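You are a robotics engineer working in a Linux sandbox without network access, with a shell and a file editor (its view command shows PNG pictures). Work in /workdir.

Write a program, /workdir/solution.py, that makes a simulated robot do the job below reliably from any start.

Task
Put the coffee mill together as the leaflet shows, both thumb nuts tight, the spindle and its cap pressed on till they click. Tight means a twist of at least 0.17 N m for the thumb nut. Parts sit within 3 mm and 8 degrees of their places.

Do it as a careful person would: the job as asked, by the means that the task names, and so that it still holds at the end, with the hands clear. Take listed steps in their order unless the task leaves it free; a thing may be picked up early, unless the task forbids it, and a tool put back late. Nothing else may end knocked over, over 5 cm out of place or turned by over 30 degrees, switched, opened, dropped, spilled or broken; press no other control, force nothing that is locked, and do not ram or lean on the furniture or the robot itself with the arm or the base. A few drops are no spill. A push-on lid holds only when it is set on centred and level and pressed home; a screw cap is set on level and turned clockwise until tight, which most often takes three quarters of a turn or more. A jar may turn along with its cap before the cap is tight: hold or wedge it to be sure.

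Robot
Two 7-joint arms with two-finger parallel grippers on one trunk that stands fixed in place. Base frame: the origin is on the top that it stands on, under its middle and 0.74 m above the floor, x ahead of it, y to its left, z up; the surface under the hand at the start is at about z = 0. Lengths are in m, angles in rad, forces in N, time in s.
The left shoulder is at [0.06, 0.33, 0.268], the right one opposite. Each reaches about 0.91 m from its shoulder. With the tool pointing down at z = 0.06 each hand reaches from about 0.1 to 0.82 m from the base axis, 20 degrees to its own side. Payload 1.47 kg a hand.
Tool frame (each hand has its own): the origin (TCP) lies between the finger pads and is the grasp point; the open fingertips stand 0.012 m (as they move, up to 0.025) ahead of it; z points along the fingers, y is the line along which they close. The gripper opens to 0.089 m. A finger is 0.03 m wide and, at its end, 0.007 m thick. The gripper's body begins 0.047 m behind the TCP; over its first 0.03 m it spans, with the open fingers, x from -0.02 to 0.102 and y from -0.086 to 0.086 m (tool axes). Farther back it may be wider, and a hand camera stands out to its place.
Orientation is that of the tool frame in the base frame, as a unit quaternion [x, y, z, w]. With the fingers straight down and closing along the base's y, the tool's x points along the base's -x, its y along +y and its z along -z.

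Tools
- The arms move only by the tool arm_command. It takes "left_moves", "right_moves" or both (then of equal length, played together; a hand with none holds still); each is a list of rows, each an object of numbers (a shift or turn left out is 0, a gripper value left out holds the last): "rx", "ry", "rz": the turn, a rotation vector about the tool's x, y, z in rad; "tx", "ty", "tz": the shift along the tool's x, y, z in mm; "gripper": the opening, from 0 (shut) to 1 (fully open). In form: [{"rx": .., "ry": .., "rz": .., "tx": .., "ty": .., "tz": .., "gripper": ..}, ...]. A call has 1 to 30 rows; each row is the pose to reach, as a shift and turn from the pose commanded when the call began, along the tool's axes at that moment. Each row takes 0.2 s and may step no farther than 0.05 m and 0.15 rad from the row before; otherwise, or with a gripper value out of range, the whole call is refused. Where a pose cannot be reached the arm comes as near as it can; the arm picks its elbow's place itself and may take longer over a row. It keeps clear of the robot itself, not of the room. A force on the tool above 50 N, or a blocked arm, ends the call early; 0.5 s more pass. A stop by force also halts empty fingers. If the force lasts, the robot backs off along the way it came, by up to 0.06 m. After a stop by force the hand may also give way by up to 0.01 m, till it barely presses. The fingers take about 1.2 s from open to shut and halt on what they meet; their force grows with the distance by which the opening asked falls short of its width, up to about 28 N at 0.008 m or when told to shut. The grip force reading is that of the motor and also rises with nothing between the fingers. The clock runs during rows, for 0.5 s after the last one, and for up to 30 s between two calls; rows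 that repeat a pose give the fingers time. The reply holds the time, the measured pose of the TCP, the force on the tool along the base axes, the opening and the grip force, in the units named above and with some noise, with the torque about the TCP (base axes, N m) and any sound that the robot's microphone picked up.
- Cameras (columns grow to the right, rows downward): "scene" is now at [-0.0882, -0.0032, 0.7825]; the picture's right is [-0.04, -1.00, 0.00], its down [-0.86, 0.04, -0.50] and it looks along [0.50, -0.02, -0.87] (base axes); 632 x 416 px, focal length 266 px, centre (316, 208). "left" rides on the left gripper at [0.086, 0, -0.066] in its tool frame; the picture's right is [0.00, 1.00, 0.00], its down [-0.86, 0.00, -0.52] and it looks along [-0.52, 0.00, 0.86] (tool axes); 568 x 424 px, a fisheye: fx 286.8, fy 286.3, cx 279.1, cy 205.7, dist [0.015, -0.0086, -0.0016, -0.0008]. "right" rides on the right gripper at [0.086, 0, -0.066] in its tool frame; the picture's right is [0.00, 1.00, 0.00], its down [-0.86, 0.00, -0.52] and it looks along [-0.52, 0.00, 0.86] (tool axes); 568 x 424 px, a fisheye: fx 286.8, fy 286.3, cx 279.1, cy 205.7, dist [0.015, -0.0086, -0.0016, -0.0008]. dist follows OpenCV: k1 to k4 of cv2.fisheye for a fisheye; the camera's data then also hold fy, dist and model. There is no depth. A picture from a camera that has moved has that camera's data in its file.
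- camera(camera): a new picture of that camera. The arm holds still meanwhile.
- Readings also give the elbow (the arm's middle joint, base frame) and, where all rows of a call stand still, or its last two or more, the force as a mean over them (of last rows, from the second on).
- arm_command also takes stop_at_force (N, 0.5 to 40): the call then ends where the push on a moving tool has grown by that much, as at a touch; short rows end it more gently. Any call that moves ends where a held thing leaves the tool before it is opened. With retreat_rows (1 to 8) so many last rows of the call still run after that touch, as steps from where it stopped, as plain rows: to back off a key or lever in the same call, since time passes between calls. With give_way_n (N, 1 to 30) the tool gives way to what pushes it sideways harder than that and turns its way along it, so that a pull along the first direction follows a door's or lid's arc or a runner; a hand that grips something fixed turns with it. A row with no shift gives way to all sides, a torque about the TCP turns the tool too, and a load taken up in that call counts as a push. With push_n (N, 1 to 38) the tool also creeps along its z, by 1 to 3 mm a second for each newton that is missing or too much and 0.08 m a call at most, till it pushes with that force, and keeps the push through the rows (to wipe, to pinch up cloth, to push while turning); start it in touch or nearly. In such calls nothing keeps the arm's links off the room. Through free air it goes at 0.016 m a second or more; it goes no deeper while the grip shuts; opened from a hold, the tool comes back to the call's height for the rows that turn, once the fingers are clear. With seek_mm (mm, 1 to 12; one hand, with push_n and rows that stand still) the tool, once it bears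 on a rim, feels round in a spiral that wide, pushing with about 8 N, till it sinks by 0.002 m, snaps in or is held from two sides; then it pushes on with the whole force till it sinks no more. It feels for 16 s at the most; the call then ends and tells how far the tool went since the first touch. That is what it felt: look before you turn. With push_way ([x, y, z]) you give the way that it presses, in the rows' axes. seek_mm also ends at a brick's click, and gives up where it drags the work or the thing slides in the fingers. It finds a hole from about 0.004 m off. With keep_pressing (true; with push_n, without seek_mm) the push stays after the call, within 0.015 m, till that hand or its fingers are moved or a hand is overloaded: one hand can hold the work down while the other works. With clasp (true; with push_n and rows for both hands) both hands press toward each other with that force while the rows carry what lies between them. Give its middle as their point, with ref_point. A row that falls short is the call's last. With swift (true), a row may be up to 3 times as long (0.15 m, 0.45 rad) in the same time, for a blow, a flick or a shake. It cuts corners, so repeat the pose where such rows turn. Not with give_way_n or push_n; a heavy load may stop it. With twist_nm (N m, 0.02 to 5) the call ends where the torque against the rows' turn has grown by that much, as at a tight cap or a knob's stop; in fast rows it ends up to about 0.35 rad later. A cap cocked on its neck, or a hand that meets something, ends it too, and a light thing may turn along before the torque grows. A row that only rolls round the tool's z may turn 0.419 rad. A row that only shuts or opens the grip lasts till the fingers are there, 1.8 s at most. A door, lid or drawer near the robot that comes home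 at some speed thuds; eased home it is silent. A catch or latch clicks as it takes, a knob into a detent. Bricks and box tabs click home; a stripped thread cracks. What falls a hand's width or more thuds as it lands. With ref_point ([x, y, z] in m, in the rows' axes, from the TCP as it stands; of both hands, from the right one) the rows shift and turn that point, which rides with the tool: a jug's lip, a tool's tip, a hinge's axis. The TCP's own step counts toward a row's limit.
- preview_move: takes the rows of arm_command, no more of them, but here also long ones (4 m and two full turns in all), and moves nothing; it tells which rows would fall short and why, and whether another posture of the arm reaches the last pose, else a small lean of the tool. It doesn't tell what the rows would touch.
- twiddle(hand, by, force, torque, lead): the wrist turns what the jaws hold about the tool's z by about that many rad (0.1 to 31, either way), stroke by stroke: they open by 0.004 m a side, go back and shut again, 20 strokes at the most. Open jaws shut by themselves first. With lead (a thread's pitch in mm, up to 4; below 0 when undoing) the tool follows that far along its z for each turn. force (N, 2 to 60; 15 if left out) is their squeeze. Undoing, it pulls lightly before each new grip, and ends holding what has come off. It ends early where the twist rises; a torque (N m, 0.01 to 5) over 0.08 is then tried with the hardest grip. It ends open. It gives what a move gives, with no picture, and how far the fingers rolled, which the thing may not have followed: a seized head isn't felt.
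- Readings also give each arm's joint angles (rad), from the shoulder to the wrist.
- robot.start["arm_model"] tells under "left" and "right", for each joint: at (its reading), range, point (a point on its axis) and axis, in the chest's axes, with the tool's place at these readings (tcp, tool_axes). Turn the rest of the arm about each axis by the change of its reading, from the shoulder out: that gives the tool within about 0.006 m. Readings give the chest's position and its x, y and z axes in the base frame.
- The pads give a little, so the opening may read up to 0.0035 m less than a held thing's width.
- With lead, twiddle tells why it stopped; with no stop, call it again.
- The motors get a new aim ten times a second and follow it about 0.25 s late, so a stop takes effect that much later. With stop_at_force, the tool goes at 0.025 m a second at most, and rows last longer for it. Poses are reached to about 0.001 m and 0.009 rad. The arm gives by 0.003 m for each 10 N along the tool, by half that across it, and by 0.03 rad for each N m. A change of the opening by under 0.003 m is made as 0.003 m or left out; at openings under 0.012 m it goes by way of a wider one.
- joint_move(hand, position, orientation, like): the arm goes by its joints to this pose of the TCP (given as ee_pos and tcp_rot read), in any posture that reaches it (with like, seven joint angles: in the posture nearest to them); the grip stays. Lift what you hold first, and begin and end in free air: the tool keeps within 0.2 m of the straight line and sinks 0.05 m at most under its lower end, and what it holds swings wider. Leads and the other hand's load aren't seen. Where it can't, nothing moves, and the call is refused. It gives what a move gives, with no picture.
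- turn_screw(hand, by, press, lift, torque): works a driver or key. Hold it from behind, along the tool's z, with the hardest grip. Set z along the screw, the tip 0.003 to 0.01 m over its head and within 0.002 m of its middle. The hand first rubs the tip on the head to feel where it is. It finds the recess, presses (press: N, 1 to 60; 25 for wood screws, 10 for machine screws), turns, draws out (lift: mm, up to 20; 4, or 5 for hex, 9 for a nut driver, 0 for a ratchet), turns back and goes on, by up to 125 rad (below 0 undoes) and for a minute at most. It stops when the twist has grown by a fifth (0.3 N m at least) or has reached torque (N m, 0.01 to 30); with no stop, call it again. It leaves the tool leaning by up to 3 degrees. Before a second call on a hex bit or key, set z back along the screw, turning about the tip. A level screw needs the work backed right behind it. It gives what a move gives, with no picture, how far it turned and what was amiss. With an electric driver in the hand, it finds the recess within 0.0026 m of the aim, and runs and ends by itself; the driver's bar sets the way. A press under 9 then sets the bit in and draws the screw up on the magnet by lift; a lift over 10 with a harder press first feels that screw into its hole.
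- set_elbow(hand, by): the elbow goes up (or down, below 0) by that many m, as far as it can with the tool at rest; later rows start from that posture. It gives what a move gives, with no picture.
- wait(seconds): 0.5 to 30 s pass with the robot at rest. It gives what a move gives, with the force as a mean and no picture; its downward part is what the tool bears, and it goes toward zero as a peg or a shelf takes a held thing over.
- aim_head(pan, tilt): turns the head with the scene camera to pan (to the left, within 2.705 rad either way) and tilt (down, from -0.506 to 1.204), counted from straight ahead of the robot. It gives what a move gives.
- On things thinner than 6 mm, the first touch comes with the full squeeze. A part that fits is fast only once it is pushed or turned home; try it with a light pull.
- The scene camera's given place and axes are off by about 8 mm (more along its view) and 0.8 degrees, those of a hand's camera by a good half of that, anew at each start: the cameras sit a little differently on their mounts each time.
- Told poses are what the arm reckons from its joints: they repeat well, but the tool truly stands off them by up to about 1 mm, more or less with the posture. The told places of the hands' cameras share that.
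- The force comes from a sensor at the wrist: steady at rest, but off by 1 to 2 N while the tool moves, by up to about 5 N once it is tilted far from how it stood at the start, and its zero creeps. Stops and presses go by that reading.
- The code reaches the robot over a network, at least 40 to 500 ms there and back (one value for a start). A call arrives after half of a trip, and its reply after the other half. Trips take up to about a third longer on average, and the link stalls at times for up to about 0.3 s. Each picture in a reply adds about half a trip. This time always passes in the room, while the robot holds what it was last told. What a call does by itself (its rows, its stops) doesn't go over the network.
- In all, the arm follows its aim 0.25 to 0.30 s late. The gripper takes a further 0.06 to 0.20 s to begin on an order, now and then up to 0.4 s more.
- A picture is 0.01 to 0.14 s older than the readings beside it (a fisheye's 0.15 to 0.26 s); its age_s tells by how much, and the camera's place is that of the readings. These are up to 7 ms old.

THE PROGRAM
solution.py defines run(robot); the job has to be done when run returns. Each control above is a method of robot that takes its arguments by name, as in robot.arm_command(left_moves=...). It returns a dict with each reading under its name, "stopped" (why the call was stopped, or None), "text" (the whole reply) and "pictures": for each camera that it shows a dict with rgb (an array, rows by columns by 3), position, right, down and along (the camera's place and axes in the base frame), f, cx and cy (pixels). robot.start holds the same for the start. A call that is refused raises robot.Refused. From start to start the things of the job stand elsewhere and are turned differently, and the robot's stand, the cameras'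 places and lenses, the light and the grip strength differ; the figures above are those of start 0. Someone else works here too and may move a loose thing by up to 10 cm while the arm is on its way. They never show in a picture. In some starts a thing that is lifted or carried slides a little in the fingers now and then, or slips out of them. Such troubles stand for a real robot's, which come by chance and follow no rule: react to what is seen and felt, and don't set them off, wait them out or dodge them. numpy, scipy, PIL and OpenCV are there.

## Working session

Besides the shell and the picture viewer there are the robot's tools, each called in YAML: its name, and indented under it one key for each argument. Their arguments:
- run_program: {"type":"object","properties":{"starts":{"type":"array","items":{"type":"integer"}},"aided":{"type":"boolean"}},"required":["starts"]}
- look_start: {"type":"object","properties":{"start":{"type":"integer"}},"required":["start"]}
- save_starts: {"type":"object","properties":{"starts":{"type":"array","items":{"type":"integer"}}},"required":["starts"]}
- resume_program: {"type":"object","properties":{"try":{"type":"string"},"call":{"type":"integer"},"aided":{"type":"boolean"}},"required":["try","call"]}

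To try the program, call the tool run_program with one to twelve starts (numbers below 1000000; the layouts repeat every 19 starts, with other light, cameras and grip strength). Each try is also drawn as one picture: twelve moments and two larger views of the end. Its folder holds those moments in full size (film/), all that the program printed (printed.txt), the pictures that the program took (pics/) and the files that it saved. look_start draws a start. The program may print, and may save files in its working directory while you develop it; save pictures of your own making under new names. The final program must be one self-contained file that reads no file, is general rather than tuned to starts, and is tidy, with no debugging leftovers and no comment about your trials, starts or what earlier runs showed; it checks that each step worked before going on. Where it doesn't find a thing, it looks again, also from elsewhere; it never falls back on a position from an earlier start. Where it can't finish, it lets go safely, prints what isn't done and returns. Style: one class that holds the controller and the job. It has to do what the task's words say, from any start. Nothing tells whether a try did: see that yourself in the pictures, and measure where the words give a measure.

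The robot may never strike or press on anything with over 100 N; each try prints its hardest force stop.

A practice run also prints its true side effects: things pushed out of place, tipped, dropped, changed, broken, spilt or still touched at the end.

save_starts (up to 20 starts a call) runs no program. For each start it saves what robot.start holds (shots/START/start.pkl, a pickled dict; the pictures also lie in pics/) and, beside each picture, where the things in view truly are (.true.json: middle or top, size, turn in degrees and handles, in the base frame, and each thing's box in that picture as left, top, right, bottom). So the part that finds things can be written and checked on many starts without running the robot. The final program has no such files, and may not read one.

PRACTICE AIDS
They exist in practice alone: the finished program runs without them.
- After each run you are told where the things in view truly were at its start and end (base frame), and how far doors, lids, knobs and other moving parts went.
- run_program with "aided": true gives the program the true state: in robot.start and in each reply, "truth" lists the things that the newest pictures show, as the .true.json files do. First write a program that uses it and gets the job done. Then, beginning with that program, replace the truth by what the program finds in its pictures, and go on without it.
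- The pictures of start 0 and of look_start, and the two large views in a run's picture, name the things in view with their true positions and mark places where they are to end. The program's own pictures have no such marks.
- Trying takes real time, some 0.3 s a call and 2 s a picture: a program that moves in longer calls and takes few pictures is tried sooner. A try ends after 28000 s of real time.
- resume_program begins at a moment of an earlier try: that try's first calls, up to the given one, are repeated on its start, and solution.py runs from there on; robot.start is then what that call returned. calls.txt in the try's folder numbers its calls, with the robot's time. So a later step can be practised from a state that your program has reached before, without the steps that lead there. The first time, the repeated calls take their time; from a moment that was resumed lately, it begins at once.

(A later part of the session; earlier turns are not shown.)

```bash
cd /workdir && cat src/k_handle.py devrun.py dev_full.py lib.py lg.sh
```

```text
    # ------------------------------------------------------------ planning a grip

    def site(self, hand, kind, T, way_in, spare, turns=None, without=()):
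        """A place where a hand is to close on a part or let it go.

        way_in lists the shifts through which the hand comes, spare the openings beyond the waist
        that it may have, and turns the changes of the part's pose that do as well.
        """
        return Record(hand=hand, kind=kind, pose=T, way_in=way_in, spare=spare, turns=turns or turnings(kind),
                      reach={}, obstacles=self.obstacles(hand, without))

    def upright_site(self, hand, kind, T, rise, spare=(9, 5), **options):
        way_in = [h * EZ for h in np.linspace(rise, 0, int(rise / 14) + 2)]
        return self.site(hand, kind, T, way_in, spare, **options)

    def place_site(self, hand, name, without=()):
        step = STEPS[name]
        if name != "drawer":
            rise = step.entry - step.pose[2, 3] + 18
            return self.upright_site(hand, step.kind, self.seat(name), rise, without=without)
        way_in = [self.case[:3, :3] @ by for by in ((0, -55, 60), (0, -55, 30), (0, -55, 0), (0, -28, 0), (0, 0, 0))]
        return self.site(hand, name, self.drawer_at(HALF_OUT), way_in, (9,), without=without)

    def seat(self, name):
        """The pose in which a part is to sit."""
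        return self.case @ (self.built["crank"].pose @ GRIP_SEAT if name == "grip" else STEPS[name].pose)

    def drawer_at(self, out, up=0.0):
        return self.case @ shifted(STEPS["drawer"].pose, (0, -out, up))

    def stance(self, site, grip):
        """The best way to stand at a site with this grip, or None."""
        goals = [site.pose @ turned @ grip.pose for turned in site.turns]
        if (grip.side, grip.lean) not in site.reach:
            plans = [T[2, 2] < -0.5 and self.posture(
                site.hand, [shifted(T, by) for by in (site.way_in[0] + 70 * EZ, site.way_in[0], 0 * EZ)],
                site.obstacles) for T in goals]
            site.reach[grip.side, grip.lean] = sorted((plan.cost, k) for k, plan in enumerate(plans) if plan)
        best = None
        for awkward, k in site.reach[grip.side, grip.lean]:
            if best and best.cost < awkward + 0.12:
                break
            poses = [shifted(goals[k], by) for by in site.way_in]
            for extra in site.spare:
                opening = round(WAISTS[site.kind][0] + extra)
                if clearance(hand_body(opening), poses[-1:], site.obstacles, 1) < 0.4:
                    continue
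                gap = clearance(hand_body(opening), poses, site.obstacles[1:], 8)
                cost = awkward + 0.8 / (max(gap, 0) + 0.6) + 0.04 * (site.spare[0] - extra)
                if gap >= 0.4 and (best is None or cost < best.cost):
                    above = [shifted(poses[0], h * EZ) for h in (40, 80, 130)]
                    if clearance(hand_body(opening), above, site.obstacles, 10) >= 10:
                        best = Record(cost=cost, turn=site.turns[k], opening=opening, goal=goals[k], first=poses[0])
                if gap > 3:
                    break
        return best

    def plan(self, part, target, choices=None, without=()):
        """The hand and grip with which a part is best taken from where it lies to a site, or None."""
        best = None
        for rank, hand in enumerate(sorted(HANDS, key=lambda h: length(shoulder(h) - part.pose[:3, 3]))):
            extra = 0.4 * rank + 2.0 * self.setbacks[hand]
            source = self.upright_site(hand, part.kind, part.pose, 55, (14, 9, 6), without=without)
            site = target(hand)
            for grip in choices or grips(part.kind):
                if best and best.cost < grip.cost + extra + 0.3:
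                    break
                pick = self.stance(source, grip)
                place = pick and self.stance(site, grip)
                if place and (best is None or grip.cost + extra + pick.cost + place.cost < best.cost):
                    best = Record(cost=grip.cost + extra + pick.cost + place.cost, hand=hand, grip=grip,
                                  pick=pick, place=place, site=site)
        return best

    def ground(self, points):
        """The height of the table or board under points."""
        over = [np.all(np.abs(apply(inverse(T), points)[..., :2]) < BOARD.half[:2], -1) for T in self.boards]
        return 2 * BOARD.half[2] * np.any([np.zeros(np.shape(points)[:-1], bool), *over], 0)

    def drawer_path(self):
        """The drawer at places along its way into the case."""
        return [self.drawer_at(out, 0.5) for out in np.linspace(HALF_OUT + 55, 0, 6)]

    def free_spots(self, part):
        """Flat, free places within easy reach where a part could be set down, the best ones first."""
        things = [*self.fixtures, *FRAME, *self.mill(),
                  *[moved(part_body(p.kind), p.pose) for p in self.loose if p is not part]]
        if "drawer" not in self.built:
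            things += [moved(part_body("drawer"), T) for T in self.drawer_path()]
        spots = grid((160, 440), 20) + [340, 0, 0]
        gaps = spatial.cKDTree(np.concatenate([t.points[:, :2] for t in things])).query(spots[:, :2])[0]
        gaps -= length(SHAPES[part.kind].hull[:, :2]).max()
        reach = np.min([length(spots - shoulder(hand) * [1, 1, 0]) for hand in HANDS], 0)
        cost = (length(spots - part.pose[:3, 3]) / 250 + np.abs(reach - 300) / 100 + 40 / np.clip(gaps, 1, 60)
                + np.maximum(0, 190 - length(spots - self.case[:3, 3])) / 50)
        cost[(gaps < 8) | (apply(inverse(self.leaflet), spots)[:, 0] > -50)] = np.inf
        spots[:, 2] = self.ground(spots)
        for _ in range(4):
            spot = spots[np.argmin(cost)]
            if np.isfinite(cost.min()):
                yield spot
            cost[length(spots - spot) < 90] = np.inf

    def rest_site(self, hand, part, spot, lying):
        """A site just over a spot, for the part upright or on its side and turned any way."""
        T = pose(spot + 3 * EZ)
        if lying:
            hull = SHAPES[part.kind].hull
            T = T @ pose((-hull[:, 2].mean(), 0, hull[:, 0].max()), turn(EY * np.pi / 2))
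        turns = [inverse(T) @ pose(spot, turn(EZ * a * DEG)) @ pose(-spot) @ T @ spin(EZ * roll)
                 for a in range(0, 360, 15) for roll in ((0, np.pi) if lying else (0,))]
        return self.upright_site(hand, part.kind, T, 45, (12, 7), turns=turns, without=[part])

    def plan_aside(self, part):
        """A plan to set a part down on a free spot: upright or, if it stands on its head, lying."""
        on_head = part.pose[2, 2] < -0.5
        for spot in self.free_spots(part):
            plan = self.plan(part, lambda hand: self.rest_site(hand, part, spot, on_head), grips(part.kind, on_head))
            if plan:
                return plan
        return None

    def next_move(self, name, part):
        """The part to move next and its plan: to its seat if that can be done, else out of the way."""
        def straight(*without):
            return self.plan(part, lambda hand: self.place_site(hand, name, [part, *without]), without=without)

        others = [p for p in self.loose if p is not part]
        if name == "drawer":
            for other in others:
                if clearance(part_body(name), self.drawer_path(), [moved(part_body(other.kind), other.pose)]) < 5:
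                    return other, self.plan_aside(other), False
        plan = straight()
        if plan:
            return part, plan, True
        for other in sorted(others, key=lambda p: length(p.pose[:3, 3] - self.seat(name)[:3, 3]))[:2]:
            if name == "drawer" and straight(other):
                return other, self.plan_aside(other), False
        for mover in [part, *sorted(others, key=lambda p: length(p.pose[:3, 3] - part.pose[:3, 3]))[:2]]:
            plan = self.plan_aside(mover)
            if plan:
                return mover, plan, False
        return part, None, False
from lib import *
import traceback
class Rec:
    """wraps a robot: logs calls, keeps pictures with the readings"""
    def __init__(s,robot): s._r=robot; s.start=robot.start; s.Refused=robot.Refused; s.last=robot.start; s.shots=[]; s.n=0; s.truth={}; s.log=open('log.txt','w'); s.tag=''; s._t(robot.start)
    def _t(s,r):
        if r.get('truth'): s.latest=r['truth']
    def __getattr__(s,name):
        def f(**k):
            try: r=getattr(s._r,name)(**k)
            except s.Refused as e:
                print('REFUSED',name,str(e)[:200],file=s.log,flush=True); raise
            s.n+=1; s._t(r)
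            if 'left_ee_pos' in r: s.last=r
            h=k.get('hand') or k.get('camera') or ('left' if 'left_moves' in k else 'right' if 'right_moves' in k else None)
            if name=='camera':
                p=dict(r['pictures'][k['camera']]); p.update(hand=k['camera'],now={a:b for a,b in s.last.items() if a not in('pictures','text','truth')},truth=r.get('truth'),n=s.n,tag=s.tag)
                p['png']=cv2.imencode('.png',p.pop('rgb'))[1]
                s.shots.append(p); print(s.n,'camera',h,'shot',len(s.shots)-1,file=s.log,flush=True)
                m=s.__dict__.get('m')
                if m is not None and h!='scene':
                    import copy
                    p['ctx']=copy.deepcopy(dict(held=m.held,case=m.case,built=m.built,mount=m.mount,wood=m.wood))
                    if m.held[h] and r.get('truth'):
                        k=m.held[h].kind; T=m.tool(h); want=apply(m.held[h].hold,SHAPES[k].middle)
                        for t in r['truth']:
                            c=apply(inverse(T),1000*np.array(t['centre']))
                            if NAMES.get(t['name'])==k and length(c-want)<40: print('    TRUE hold',k,c-want,'tilt',t['tilt'],round(angle_between((T@m.held[h].hold)[:3,2],EZ)/DEG,1),'SLID' if length((c-want)[[0,2]])>2.5 else '',file=s.log,flush=True)
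            elif name!='wait' and h:
                ex=[l for l in r['text'].split('\n') if not l.startswith(('left_','right_','chest','head','time_s','right joints','left joints'))]
                opt={a:b for a,b in k.items() if not a.endswith('_moves') and a not in('hand','position','orientation','like')}
                if h+'_moves' in k: opt['rows']=len(k[h+'_moves']); opt['last']={a:round(b,2) for a,b in k[h+'_moves'][-1].items() if abs(b)>.005 or a=='gripper'}
                if 'left_ee_pos' in r: print(s.n,f"t={r['time_s']}",name,h,opt,'p',np.round(np.array(r[h+'_ee_pos'])*1000,1).tolist(),'F',r[h+'_ft_force'],'M',r[h+'_moment'],'o',round(r[h+'_opening']*1000,1),'g',r[h+'_gripper_force'],' '.join(ex)[:400],file=s.log,flush=True)
                else: print(s.n,name,h,r['text'][:300],file=s.log,flush=True)
            return r
        return f
    def save(s):
        pickle.dump(s.shots,open('shots.pkl','wb'))
def load_shots(path):
    S=pickle.load(open(path+'/shots.pkl','rb'))
    for p in S:
        if 'png' in p: p['rgb']=cv2.imdecode(p['png'],1)
    return S
def shot_view(p,mount=None):
    h=p['hand']; v=make_view(p,h)
    if h=='scene': v.camera=v.told; return v
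    n=p['now']; v.tool=pose(1000*np.array(n[h+'_ee_pos']),Rotation.from_quat(n[h+'_tcp_rot']).as_matrix())
    v.camera=v.tool@(MOUNT if mount is None else mount[h]); v.blinds=placed(gripper(round(1000*n[h+'_opening'])),v.tool); del v.blinds[1:5]
    return v
class Fake:
    class Refused(Exception): pass
    def __init__(s,st): s.start=st
LAY=pickle.load(open('/workdir/layouts.pkl','rb'))
def lay(s,name): return [t for t in LAY[s%19] if NAMES.get(t['name'],t['name'])==name]
def truth_part(t):
    n=NAMES[t['name']]
    return Record(kind=n,pose=truth_pose(t),tilt=t['tilt'],views=[])
def truth_world(m,s):
    L=LAY[s%19]
    m.loose=[truth_part(t) for t in L if t['name'] in NAMES and 'case' not in t['name']]
    g=lambda k:[p for p in m.loose if p.kind==k][0].pose
    R=turn(EZ*heading_of(g('bridge')[:3,0])); A=pose(g('bridge')[:3,3]*[1,1,0]-R@[-45,80,0],R)
    a=heading_of(g('spindle')[:3,3]-g('washer')[:3,3])-np.arctan2(150,85); R=turn(EZ*a); B=pose(g('spindle')[:3,3]*[1,1,0]-R@[80,80,0],R)
    m.fixtures+=[moved(part_body('crank board'),A),moved(part_body('burr board'),B)]; m.unseen=[]; m.boards=[A,B]
def checkpoint(m,rec,name):
    st={k:v for k,v in vars(m).items() if k not in('robot','now')}
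    st['loose']=[Record(**{**vars(p),'views':[],'sure':p.sure and p.level}) for p in m.loose]
    pickle.dump(st,open(f'state_{name.replace(" ","_")}.pkl','wb')); print('--- checkpoint',name,'after call',rec.n,'t',m.now['time_s'],file=rec.log,flush=True)
def restore(m,path): vars(m).update(pickle.load(open(path,'rb')))
def start_no():
    import os,re; return int(re.search(r'start(\d+)',os.getcwd()).group(1))
def fix_opening(m,s):
    if m.case[:3,0]@truth_pose(lay(s,'case')[0])[:3,0]<0: m.case=m.case@spin(EZ*np.pi)
import os; os.environ['OPENBLAS_NUM_THREADS']='1'
import sys; sys.path.insert(0,'/workdir')
from devrun import *
import contextlib
RESUME=None
STOP=None
def run(robot):
    rec=Rec(robot); m=rec.m=MillAssembler(rec); t0=time.process_time(); s=start_no(); last='all done'
    with contextlib.redirect_stdout(rec.log):
      try:
        if RESUME: restore(m,'/workdir/runs/'+RESUME)
        else:
            rec.tag='survey'; m.survey()
        for name in STEPS:
            if name not in m.built:
                checkpoint(m,rec,name); rec.tag=name
                if name==STOP: break
                m.do_step(name)
        for h in HANDS: m.park(h)
      except Exception as e: print(traceback.format_exc()); last=f'FAILED at {rec.tag}: {e!r}'
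    print(last,'cpu',round(time.process_time()-t0))
    rec.log.flush(); rec.save()
import glob as _g, os as _o, linecache as _l
_src='\n\n'.join(open(_f).read().rstrip('\n')+'\n' for _f in sorted(_g.glob('/workdir/src/[a-y]_*.py')))
_name='/workdir/joined.py'
if not _o.path.exists(_name) or open(_name).read()!=_src: open(_name,'w').write(_src)
exec(compile(_src, _name, 'exec'), globals())
import pickle, json, time
NAMES={'coffee mill case':'case','grounds box':'drawer','cone burr':'cone','ring burr':'ring','burr spring':'spring','thrust washer':'washer','copper hopper':'hopper','bridge bar':'bridge','grind collar':'collar','crank arm':'crank','crank grip':'grip','mill spindle':'spindle','thumb nut':'nut','spindle cap':'cap'}
def truth_pose(t):
    n=NAMES[t['name']]; R=turn(EZ*(t['yaw']+90*(n=='drawer'))*DEG)
    return pose(1000*np.array(t['centre'])-R@SHAPES[n].middle,R)
def crop(view,t,half,n=400,gain=1.4,things=(),raw=None):
    t=np.array(t,float); e=view.camera[:3,3]; a=unit(t-e)
    r=np.cross(a,EZ) if abs(a[2])<0.97 else -view.camera[:3,0]; r=unit(r-a*(r@a)); dn=np.cross(a,r)
    g=(np.arange(n)+.5)/n*2*half-half
    im=cv2.remap(view.rgb,project(view,t+g[None,:,None]*r+g[:,None,None]*dn).astype(np.float32),None,cv2.INTER_CUBIC)
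    im=np.ascontiguousarray((255*np.clip(im/255.*gain,0,1)**0.8).astype(np.uint8))
    for k,(th,T) in enumerate(things):
        Y=traces(view,th,T).points-e; Y=Y*(((t-e)@a)/(Y@a))[:,None]+e-t
        for u,v in zip((Y@r+half)/(2*half)*n-.5,(Y@dn+half)/(2*half)*n-.5):
            cv2.circle(im,(int(u*8),int(v*8)),8,[(255,0,255),(0,255,0),(0,255,255)][k%3],-1,cv2.LINE_AA,3)
    return im
def save(name,ims,cols):
    h,w=ims[0].shape[:2]; rows=-(-len(ims)//cols); M=np.zeros((rows*h,cols*w,3),np.uint8)
    for i,im in enumerate(ims): M[i//cols*h:i//cols*h+h,i%cols*w:i%cols*w+w]=im
    cv2.imwrite(name,M[...,::-1])
np.set_printoptions(precision=2,suppress=True,linewidth=170)
#!/bin/bash
# usage: lg.sh run [from-pattern]
grep -v -E '^[0-9]+ (t=|camera)' runs/$1/log.txt | cut -c1-${W:-170}
```

```bash
cd /workdir && cat src/l_work.py
```

```text
    # ------------------------------------------------------------ taking and setting down

    def locate(self, part, view):
        """Brings a part's pose up to date from the view before the grip; tells whether it is still there."""
        thing, before = SHAPES[part.kind], part.pose
        about = 1e-4 if thing.round else 0.05
        if part.level:
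            shifts = grid(7, 1)
            T = shifted(before, shifts[np.argmax(rating([view], part.kind, before, shifts, 1.0) - 0.01 * length(shifts))])
            part.pose = fit([view], thing, T, sliding(2, about), (3, 2)).pose
        else:
            part.pose = fit([view, *part.views], thing, before, [2, 2, 2, 0.1, 0.1, about], (3, 2)).pose
        score, off = rating([view], part.kind, part.pose)[0], step_between(before, part.pose)
        print("  located", part.kind, off[:3], round(score, 2), round(part.score, 2))
        return score > min(0.45, 0.45 * part.score) and length(off[:3]) < 3.5 and length(off[3:]) < 0.1

    def close_in(self, hand, goal):
        """Comes down to goal, slowly at the end; tells whether nothing was in the way."""
        return (self.glide(hand, shifted(goal, 30 * EZ)) and not self.follow(
            hand, [shifted(goal, h * EZ) for h in (25, 20, 15, 11, 7, 3.5, 0)], stop_at_force=6)["stopped"]
            or self.is_at(hand, goal, 1.5))

    def take(self, part, plan):
        hand, width = plan.hand, WAISTS[part.kind][0]
        self.set_fingers(hand, plan.pick.opening)
        self.travel(hand, plan.pick.first, [plan.pick.goal])
        there = self.locate(part, self.look(hand))
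        part.sure = False
        if not there:
            self.lose(part)
            raise Trouble("the " + part.kind + " is no longer where it was")
        goal = part.pose @ plan.pick.turn @ plan.grip.pose
        if not self.close_in(hand, goal):
            raise Trouble("something is in the way of the " + part.kind)
        self.set_fingers(hand, 0)
        off = step_between(goal, self.tool(hand))
        print("  grasp off", off[:3], "opening", round(self.opening(hand), 1), width)
        if not width - 4 < self.opening(hand) < width + 2.5:
            self.set_fingers(hand, plan.pick.opening)
            raise Trouble("the fingers did not close on the " + part.kind)
        self.lose(part)
        self.held[hand] = Record(kind=part.kind, hold=inverse(plan.grip.pose @ pose(off[:3] * [1, 0, 1])),
                                 exact=part.level, grip=plan.grip)
        self.held[hand].first = None
        self.look(hand)
        if not self.glide(hand, shifted(self.tool(hand), 55 * EZ), pace=14):
            raise Trouble("the " + part.kind + " caught on something")

    def refit_hold(self, hand, view):
        """Sees how the part truly sits between the fingers, where it may have slid or swung."""
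        part, thing = self.held[hand], SHAPES[self.held[hand].kind]
        T, about = view.tool @ part.hold, 0.06 if part.kind == "crank" else 1e-4
        waist = pose(np.mean(WAISTS[part.kind][1:]) * EZ)
        near = fit([view], thing, T, [1.5, 0.7, 0.4, 1e-4, 0.008 if part.exact else 0.03, about], (4, 3, 2)).pose
        shifts = grid(9, 1)[:, [0, 2, 1]] @ T[:3, :3].T
        found = [near]
        for angle in np.array([0, -5, 5, -10, 10, -17, 17]) * DEG:
            swung = T @ waist @ spin(angle * EY) @ inverse(waist)
            found.append(shifted(swung, shifts[np.argmax(rating([view], part.kind, swung, shifts, 1.5))]))
        rough = max(found[1:], key=lambda F: rating([view], part.kind, F, blur=1.5)[0])
        far = fit([view], thing, rough, [3, 0.7, 3, 1e-4, 0.08, about], (4, 3, 2)).pose
        scores = [rating([view], part.kind, F)[0] for F in (near, far)]
        print("  in hand", *[step_between(T, F)[[0, 1, 2, 4, 5]] * [1, 1, 1, 57, 57] for F in (near, far)], np.array(scores))
        part.exact &= scores[1] < scores[0] + 0.25
        part.hold = inverse(view.tool) @ (far if scores[1] > scores[0] + 0.25 else near)

    def height_over(self, hand, goal):
        return self.tool(hand)[2, 3] - goal[2, 3]

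    def lower(self, hand, goal, force=4.0, beyond=3.0):
        """Goes straight down to goal and a little beyond, till it touches; gives the height left."""
        top = self.height_over(hand, goal) - 2
        heights = np.linspace(top, -beyond, int(np.clip((top + beyond) / 3, 2, 30)))
        self.follow(hand, [shifted(goal, h * EZ) for h in heights], stop_at_force=force)
        return self.height_over(hand, goal)

    def push_down(self, hand, force, rows=4, **options):
        way = self.tool(hand)[:3, :3].T @ -EZ
        return self.play(hand, [np.zeros(6)] * rows, push_n=force, push_way=way.tolist(), **options)

    def let_go(self, hand, opening, rise):
        self.held[hand] = None
        self.set_fingers(hand, opening)
        self.glide(hand, shifted(self.tool(hand), rise * EZ), pace=20)

    def set_down(self, hand, site, stance):
        """Puts the held part on a free spot."""
        part, T = self.held[hand], site.pose @ stance.turn
        self.travel(hand, stance.first, [stance.goal])
        self.refit_hold(hand, self.look(hand))
        self.lower(hand, T @ inverse(part.hold), 2.5, 5)
        T = self.tool(hand) @ part.hold
        self.let_go(hand, stance.opening, 50)
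        self.loose.append(Record(kind=part.kind, pose=T, score=0.0, views=[], level=False, sure=False))

    def put_away(self, hand):
        """Sets whatever a hand holds down on a free spot."""
        held = self.held[hand]
        part = Record(kind=held.kind, pose=self.tool(hand) @ held.hold)
        for spot in self.free_spots(part):
            site = self.rest_site(hand, part, spot, held.kind == "spindle" or held.grip.pose[2, 2] > 0)
            stance = self.stance(site, held.grip)
            if stance:
                return self.set_down(hand, site, stance)
        raise Trouble("no free spot for the " + held.kind)

    # ------------------------------------------------------------ fitting parts to the case

    def mill_solids(self, hand, view, without=()):
        """The parts on the case and in the hand, which may hide things from a view."""
        held = self.held[hand]
        solids = [s for o in self.mill(without)[1:] for s in o.solids]
        return solids + (placed(SHAPES[held.kind].solids, view.tool @ held.hold) if held else [])

    def refit_case(self, hand, view):
        found = fit([view], SHAPES["case"], self.case, sliding(2, 0.01), (4, 2, 2), self.mill_solids(hand, view))
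        print("  case", step_between(self.case, found.pose)[[0, 1, 5]] * [1, 1, 57], round(found.support, 2))
        if found.support < 0.22:
            self.case_in_doubt = True
            raise Trouble("the case is not where it was")
        self.case = found.pose

    def find_case_again(self):
        views = self.look_round(self.case[:3, 3] + 60 * EZ, 330, 22, 2)
        poses = [self.case @ spin(EZ * a * DEG) for a in range(-44, 45, 4)]
        rough = best_match(views, SHAPES["case"], poses, grid(110, 4), 1.5).pose
        self.case = fit(views, SHAPES["case"], rough, sliding(4, 0.05), (4, 3, 2)).pose
        self.case_in_doubt = False

    def thread_on(self, name, plan):
        """Brings the held part down onto its seat; gives the tool's pose at which it sits home."""
        hand, step = plan.hand, STEPS[name]
        entry = step.entry - step.pose[2, 3]
        slack = {"spindle": 3.5, "cap": 3.5}.get(name, 2.0)

        def goal():
            return self.seat(name) @ plan.place.turn @ inverse(self.held[hand].hold)

        self.travel(hand, shifted(goal(), (entry + 18) * EZ), [goal()])
        for _ in range(3):
            for again in (True, False):
                view, before = self.look(hand), goal()
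                self.refit_hold(hand, view)
                self.refit_case(hand, view)
                if not again or self.is_at(hand, shifted(goal(), (entry + 18) * EZ), 3.5):
                    break
                self.glide(hand, shifted(goal(), (entry + 18) * EZ))
            for heights in ((14, 10), (6.5, 3)):
                self.follow(hand, [shifted(goal(), (entry + h) * EZ) for h in heights])
            self.snapped = False
            left = self.lower(hand, goal(), beyond=3 if self.held[hand].exact else 7)
            print("  left", round(left, 1), self.force(hand))
            for _ in range(3):
                if left > slack and not self.snapped:
                    before = left
                    self.push_down(hand, 8, seek_mm=4)
                    left = self.height_over(hand, goal())
                    print("  sought", step_between(goal(), self.tool(hand))[:3], self.snapped)
                    if left > before - 1.5:
                        break
            if self.snapped or left <= slack + 2 * (not self.held[hand].exact):
                return goal()
            self.glide(hand, shifted(self.tool(hand), (entry + 18 - left) * EZ), pace=12)
        raise Trouble("the " + step.kind + " would not go on")

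    def check_seat(self, hand, name):
        """Sees that a part that was let go sits in its place."""
        step, seat, view = STEPS[name], self.seat(name), self.look(hand)
        others = placed(SHAPES["case"].solids, self.case) + self.mill_solids(hand, view, [name])
        about = 1e-4 if SHAPES[step.kind].round else 0.08
        found = fit([view], SHAPES[step.kind], seat, [0.7, 0.7, 2, 0.01, 0.01, about], (5, 3, 2), others)
        off = step_between(seat, found.pose)
        print("  seated", off[[0, 1, 2, 5]] * [1, 1, 1, 57], round(found.support, 2), found.count)
        self.built[name] = Record(kind=step.kind, pose=inverse(self.case) @ seat @ spin(off[5] * EZ))

    def press_home(self, hand, name, opening, rise):
        """Presses the spindle or its cap till it clicks: in the grip, or else with shut fingers from above."""
        for force in (10, 14, 18):
            if not self.snapped:
                self.push_down(hand, force)
        print("  pressed", self.snapped, self.force(hand))
        self.let_go(hand, opening, rise)
        if not self.snapped:
            top = pose(self.seat(name)[:3, 3] + SHAPES[name].hull[:, 2].max() * EZ, tool_axes(0))
            goals = [top @ spin(EZ * a * DEG) @ pose((0, 0, -tip_reach(0))) for a in range(0, 360, 30)]
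            self.built[name] = STEPS[name]
            hand, goal = self.easiest(hand, goals)
            self.rise(hand)
            self.set_fingers(hand, 0)
            self.travel(hand, shifted(goal, 30 * EZ), [goal])
            self.lower(hand, goal)
            for force in (20, 30):
                if not self.snapped:
                    self.push_down(hand, force, 6)
            print("  pressed on top", self.snapped, round(self.height_over(hand, goal), 1))
            self.glide(hand, shifted(self.tool(hand), 30 * EZ))
            self.set_fingers(hand, 50)
        return hand

    def easiest(self, first, goals):
        """The hand, first of all this one, and the goal that it reaches best from above."""
        for hand in sorted(HANDS, key=lambda h: h != first):
            obstacles = self.obstacles(hand)
            plans = [(self.posture(hand, [shifted(T, 60 * EZ), T], obstacles), T) for T in goals
                     if clearance(hand_body(40), [shifted(T, 30 * EZ)], obstacles, 5) >= 5]
            plans = [(plan.cost + 0.1 * length(plan.joints - self.joints(hand)), T) for plan, T in plans if plan]
            if plans:
                return hand, min(plans, key=lambda item: item[0])[1]
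        raise Trouble("no hand gets there")

    def screw(self, hand, name, turns):
        """Turns a thumb nut down its post by so many turns or till it is tight; tells whether it is."""
        nut = self.built[name]
        top = self.case @ nut.pose @ pose(5 * EZ, tool_axes(0)) @ pose((0, 0, -tip_reach(24)))
        hand, goal = self.easiest(hand, [top @ spin(EZ * a * DEG) for a in range(0, 360, 15)])
        self.set_fingers(hand, 38)
        self.travel(hand, shifted(goal, 45 * EZ), [goal])
        before = self.case
        self.refit_case(hand, self.look(hand))
        if not self.close_in(hand, self.case @ inverse(before) @ goal):
            raise Trouble("something is in the way of the thumb nut")
        self.set_fingers(hand, 0)
        if abs(self.opening(hand) - WAISTS["nut"][0]) > 3:
            del self.built[name]
            self.last_seen["nut"] = self.case[:3, 3]
            self.set_fingers(hand, 38)
            raise Trouble("the thumb nut is not on its post")
        angle, tight = 2 * np.pi * turns, False
        while angle > 0.2 and not tight:
            reply = self.call("twiddle", hand=hand, by=float(min(angle, 31)), torque=TIGHT, lead=PITCH)
            rolled = reply["fingers rolled"]
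            angle -= max(rolled, 1.0)
            nut.pose = shifted(nut.pose, -PITCH * rolled / (2 * np.pi) * EZ)
            tight = "torque asked" in str(reply["stopped"])
            print("  twiddled", name, rolled, reply["strokes"], reply["stopped"], round(nut.pose[2, 3], 2))
        self.let_go(hand, 38, 45)
        return tight

    def slide_drawer_in(self, plan):
        hand = plan.hand

        def goal(out, up):
            return self.drawer_at(out, up) @ plan.place.turn @ inverse(self.held[hand].hold)

        start = HALF_OUT + 55
        self.travel(hand, goal(start, 45), [goal(HALF_OUT, 0)])
        for _ in range(2):
            view = self.look(hand)
            self.refit_hold(hand, view)
            self.refit_case(hand, view)
            if not self.follow(hand, [goal(start, up) for up in (35, 25, 15, 8, 2.5)], stop_at_force=6)["stopped"]:
                self.follow(hand, [goal(out, 2.5) for out in np.linspace(start - 3, HALF_OUT, 14)], stop_at_force=5)
            print("  in", step_between(goal(HALF_OUT, 2.5), self.tool(hand))[:3], self.force(hand))
            if self.is_at(hand, goal(HALF_OUT, 2.5), 4):
                self.lower(hand, goal(HALF_OUT, 0), 3)
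                self.let_go(hand, plan.place.opening, 45)
                self.built["drawer"] = Record(kind="drawer", pose=inverse(self.case) @ self.drawer_at(HALF_OUT))
                return
            self.glide(hand, goal(start, max(2.5, self.height_over(hand, goal(start, 0)))), pace=10)
            self.glide(hand, goal(start, 45))
        raise Trouble("the drawer would not go in")

    def push_drawer_home(self, hand):
        """Pushes the drawer's knob with shut fingers till the drawer stops."""
        self.set_fingers(hand, 0)
        inward, axes = self.case[:3, 1], self.tool(hand)[:3, :3]
        points = hand_body(0).points @ axes.T
        height = 21 - points[:, 2].min()
        front = (points[points[:, 2] + height < 36] @ inward).max()

        def pusher(out, up=0.0):
            knob = apply(self.drawer_at(out), SHAPES["drawer"].hull[:, 0].min() * EX)
            return pose(knob * [1, 1, 0] - front * inward + (height + up) * EZ, axes)

        out = HALF_OUT + 9
        self.glide(hand, pusher(out, 45))
        self.follow(hand, [pusher(out, up) for up in (30, 15, 6, 0)], stop_at_force=6)
        for force in (4, 9):
            if out > 2.5:
                self.follow(hand, [pusher(o) for o in np.linspace(out - 3, -8, int(out / 3) + 3)], stop_at_force=force)
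                out = (pusher(0)[:3, 3] - self.tool(hand)[:3, 3]) @ inward
                print("  pushed", round(out, 1), self.force(hand))
        self.follow(hand, [pusher(out + 8, up) for up in (0, 25, 60)])
        self.built["drawer"] = STEPS["drawer"]
        if abs(out) > 4:
            raise Trouble("the drawer did not go home")

    # ------------------------------------------------------------ the job

    def advance(self, name):
        """Does the next thing that a step needs: a closer look, a part moved aside, or the fitting itself."""
        if self.case_in_doubt:
            self.find_case_again()
        part = self.fetch(name)
        if not part.sure:
            return self.inspect(part)
        part, plan, final = self.next_move(name, part)
        if not part.sure:
            return self.inspect(part)
        if plan is None:
            part.sure = False
            raise Trouble("no grip was found for the " + part.kind)
        print(name, "|", part.kind, final, plan.hand, plan.grip.lean, plan.grip.height, plan.grip.aside, round(plan.cost, 1))
        hand = self.busy = plan.hand
        self.take(part, plan)
        if not final:
            return self.set_down(hand, plan.site, plan.place)
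        if name == "drawer":
            self.slide_drawer_in(plan)
            return self.push_drawer_home(hand)
        self.thread_on(name, plan)
        rise = max(STEPS[name].entry - STEPS[name].pose[2, 3] + 10, 25)
        if name in ("spindle", "cap"):
            hand = self.press_home(hand, name, plan.place.opening, rise)
        else:
            self.let_go(hand, plan.place.opening, rise)
        self.check_seat(hand, name)

    def rise(self, hand):
        T = self.tool(hand)
        if T[2, 3] < 230:
            self.glide(hand, shifted(T, (230 - T[2, 3]) * EZ), pace=20)

    def recover(self):
        for hand in HANDS:
            self.rise(hand)
            if self.held[hand]:
                self.put_away(hand)

    def insist(self, work, done):
        """Repeats a piece of work till it is done, getting over troubles on the way."""
        self.setbacks = dict.fromkeys(HANDS, 0)
        troubles = []
        for _ in range(20):
            if done():
                return
            try:
                if troubles and troubles[-1]:
                    self.recover()
                    troubles.append(None)
                work()
            except Trouble as trouble:
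                print("  TROUBLE", trouble, self.now["time_s"])
                self.setbacks[self.busy] += "way for" in str(trouble) or "met" in str(trouble)
                troubles.append(trouble)
                if sum(map(bool, troubles)) > 6:
                    raise
        raise Trouble("too many tries")

    def do_step(self, name):
        self.insist(lambda: self.advance(name), lambda: name in self.built)
        if name == "first nut":
            self.screw(self.busy, name, THREAD_TURNS - 0.6)
        if name == "second nut":
            for nut, turns in ((name, THREAD_TURNS + 2), ("first nut", 2), (name, 1)):
                self.screw(self.busy, nut, turns)
```

```bash
cd /workdir && ls runs/ && ./lg.sh 018_start7 | head -120
```

```text
002_start1
003_start0
004_start0
005_start0
006_start20
008_start39
009_start39
010_start39
011_start0
011_start21
011_start22
011_start23
011_start24
011_start25
012_start0
012_start22
013_start0
013_start22
014_start0
015_start0
016_start0
017_start0
017_start3
018_start10
018_start11
018_start12
018_start13
018_start14
018_start15
018_start4
018_start5
018_start6
018_start7
018_start8
018_start9
019_start0
  room table [-8.65 -6.55  0.11] [325.87  54.93] 0.39
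  room leaflet [ 0.05 -5.4   1.13] [513.98  54.27] 0.63
  opening -0.06 6.4 13.12
  opening -0.5 7.9 13.25
  known [('crank', 0.86, 9), ('nut', 1.03, 44), ('drawer', 0.81, 7)] missing []
--- checkpoint drawer after call 66 t 111.8
  inspected [('drawer', 0.81, 7), ('drawer', 0.65, 3), ('drawer', 0.81, 7)]
drawer | drawer True left 9 16 0 2.8
  located drawer [ 0.23 -0.06 -0.1 ] 0.92 0.81
  grasp off [ 0.08  0.28 -0.1 ] opening 56.5 56.3
    TRUE hold drawer [ 0.47 -0.64  0.55] tilt 7 7.2 
    TRUE hold drawer [ 0.3  -0.09 -0.13] tilt 1 0.3 
  in hand [ 0.6   0.22  0.47 -0.6   0.  ] [ 0.39  0.23  0.7  -0.52  0.  ] [0.81 0.8 ]
  case [-0.42  2.63 -0.1 ] 0.43
  in [-0.   -0.3  -0.24] [-0.4 -0.1 -0.5]
  pushed 2.0 [-0.9  0.5  0.1]
--- checkpoint spindle after call 101 t 183.0
spindle | spindle True left 0 64 0 0.4
  located spindle [-0.07  0.03 -0.  ] 0.78 0.63
  grasp off [ 0.5   0.19 -0.53] opening 7.9 8
    TRUE hold spindle [-0.32  0.71 -0.25] tilt 0 0.2 
    TRUE hold spindle [-0.26  0.41 -0.15] tilt 0 0.0 
  in hand [-0.68 -0.25  0.13 -0.16  0.  ] [-15.43  -0.42   1.56   7.84  -0.  ] [0.67 0.7 ]
  case [ 0.04 -1.61  0.02] 0.63
  left 11.8 [ 0.   0.7 -1.1]
  sought [1.69 1.07 1.66] False
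  pressed True [-6.9  6.7 18. ]
  seated [ 0.35 -0.05  0.72  0.  ] 0.62 119
--- checkpoint cone after call 127 t 238.5
cone | cone True left 14 15 10 2.0
  located cone [-0.9   0.84 -0.  ] 0.94 1.03
  grasp off [0.06 1.14 0.43] opening 18.0 18.4
    TRUE hold cone [ 0.85 -0.03 -0.34] tilt 0 0.1 
    TRUE hold cone [ 1.11  0.91 -0.1 ] tilt 0 0.3 
  in hand [-0.43 -0.13  0.09  0.   -0.  ] [-0.75 -0.12 -0.02  0.25 -0.  ] [0.99 0.99]
  case [ 0.33 -0.02 -0.1 ] 0.55
  left -0.1 [-0.7  0.7  0.4]
  seated [-0.18 -0.1  -0.03  0.  ] 0.54 122
--- checkpoint ring after call 149 t 277.8
ring | ring True left 14 14.8 10 2.5
  located ring [-0.43 -0.26 -0.  ] 0.87 0.86
  grasp off [-0.53 -0.31 -0.31] opening 47.5 47.6
    TRUE hold ring [ 0.12  0.7  -0.13] tilt 0 0.1 
    TRUE hold ring [ 0.61 -0.15 -0.11] tilt 0 0.2 
  in hand [ 0.28 -0.23 -0.03  0.09 -0.  ] [-0.63 -0.2  -0.48 -1.15  0.  ] [0.8  0.84]
  case [-0.4   0.01 -0.01] 0.48
  left 0.6 [-0.7  0.4  0.1]
  seated [-0.09 -0.21 -0.42  0.  ] 0.72 156
--- checkpoint spring after call 172 t 326.0
spring | spring True left 0 7 0 0.9
  located spring [ 0.49  0.36 -0.  ] 0.95 0.75
  grasp off [-0.51  0.2  -0.74] opening 14.4 14
    TRUE hold spring [-0.34  0.07 -0.  ] tilt 0 0.5 
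    TRUE hold spring [-1.01 -0.11 -0.4 ] tilt 1 0.4 
  in hand [-0.95 -0.21 -0.08 -0.04  0.  ] [-6.03 -0.29 -1.98  9.74 -0.  ] [0.69 0.94]
  case [ 0.52  0.01 -0.02] 0.59
    TRUE hold spring [ 3.53 -0.47 -2.25] tilt 10 0.1 SLID
  in hand [ 0.02 -0.08 -0.06  0.07  0.  ] [-3.38  0.01  0.23 11.12  0.  ] [0.86 0.77]
  case [-0.25 -0.21  0.18] 0.65
  left 71.5 [-0.2  0.4 -0.2]
  sought [-3.87  0.11  3.06] False
  seated [-0.05 -0.35 -0.03 -0.  ] 0.59 81
--- checkpoint washer after call 199 t 374.0
washer | washer True left 9 -3 0 2.2
  located washer [ 0.19  0.23 -0.  ] 1.06 1.0
  grasp off [-0.41 -0.61 -0.12] opening 22.7 23.6
    TRUE hold washer [ 1.    0.22 -0.36] tilt 0 0.0 
    TRUE hold washer [-0.08  0.56 -0.19] tilt 0 0.0 
  in hand [-0.78 -0.2  -0.08 -0.04  0.  ] [-2.52 -0.19 -1.37  0.78 -0.  ] [1.06 1.07]
  case [-0.03  0.34 -0.14] 0.58
  left 51.4 [-0.4  0.7  0.5]
  sought [0.04 0.92 0.78] False
  seated [ 0.07 -0.6  -0.47  0.  ] 0.71 88
--- checkpoint hopper after call 224 t 414.9
hopper | hopper True left 0 35 0 0.7
  located hopper [-0.53  0.44  0.  ] 0.88 0.86
  grasp off [-0.16  0.15 -0.11] opening 59.8 60.2
    TRUE hold hopper [ 1.02 -0.47  0.  ] tilt 0 0.0 
    TRUE hold hopper [ 1.27 -0.01 -0.5 ] tilt 0 0.1 
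  in hand [-0.19 -0.18  0.34  0.37  0.  ] [-0.19 -0.18  0.41  0.43 -0.  ] [0.9 0.9]
  case [ 0.12 -0.2   0.01] 0.61
  left 0.5 [-0.2 -0.2  0.2]
  seated [ 0.08  0.5  -0.14 -0.  ] 0.64 263
--- checkpoint bridge after call 247 t 454.4
bridge | bridge True left 0 -3 0 1.6
  located bridge [0.05 0.91 0.  ] 1.11 0.98
  grasp off [-0.65 -0.5   0.02] opening 24.1 24
    TRUE hold bridge [-0.27 -0.23 -0.6 ] tilt 0 0.3 
    TRUE hold bridge [ 0.71  0.3  -0.2 ] tilt 0 0.1 
  in hand [-0.85 -0.24 -0.08 -0.08  0.  ] [-0.96 -0.24 -0.23 -0.01  0.  ] [0.96 0.97]
  case [-0.17 -0.05 -0.06] 0.58
  left 0.3 [-0.9  0.2  0.4]
  seated [ 0.05  0.05 -0.22  0.67] 0.7 187
--- checkpoint first nut after call 269 t 491.9
first nut | nut True right 0 1 0 1.1
  located nut [0.16 0.42 0.  ] 1.05 1.06
  grasp off [-0.06 -0.74 -0.19] opening 24.1 24.2
    TRUE hold nut [ 0.63 -0.81  0.  ] tilt 0 0.3 
    TRUE hold nut [0.42 0.15 0.2 ] tilt 1 0.4 
  in hand [-0.66 -0.21  0.   -0.04 -0.  ] [-1.55 -0.21 -0.75  1.35  0.  ] [0.86 0.9 ]
  case [ 0.51 -0.82  0.29] 0.64
  left -0.1 [ 0.4 -0.3  0.2]
  seated [-0.37  0.31  0.94  0.  ] 0.63 105
  case [-0.45 -0.34 -0.06] 0.62
  twiddled first nut 19.373 7 None 132.12
  twiddled first nut 14.556 6 None 129.8
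--- checkpoint second nut after call 306 t 672.4
  inspected [('nut', 0.92, 44), ('nut', 0.52, 8), ('nut', 0.92, 44)]
second nut | nut True right 9 2.5 10 1.8
  located nut [0.09 0.1  0.07] 0.93 0.92
  grasp off [-0.53  0.58 -1.39] opening 24.5 24.2
    TRUE hold nut [-0.21 -0.6   1.27] tilt 42 43.4 
    TRUE hold nut [-0.25  0.81  0.28] tilt 1 0.3 
  in hand [-1.19 -0.4   0.04 -0.22  0.  ] [-2.23 -0.35 -0.58  0.32 -0.  ] [0.99 1.  ]
  case [-0.26  0.19  0.01] 0.56
  left 8.3 [ 0.5 -1.  -0.1]
  sought [-0.73  2.08  0.73] False
  seated [ 0.37 -0.19  0.95  0.  ] 0.62 106
  case [ 0.69  0.45 -0.15] 0.64
  twiddled second nut 17.104 6 None 132.48
```

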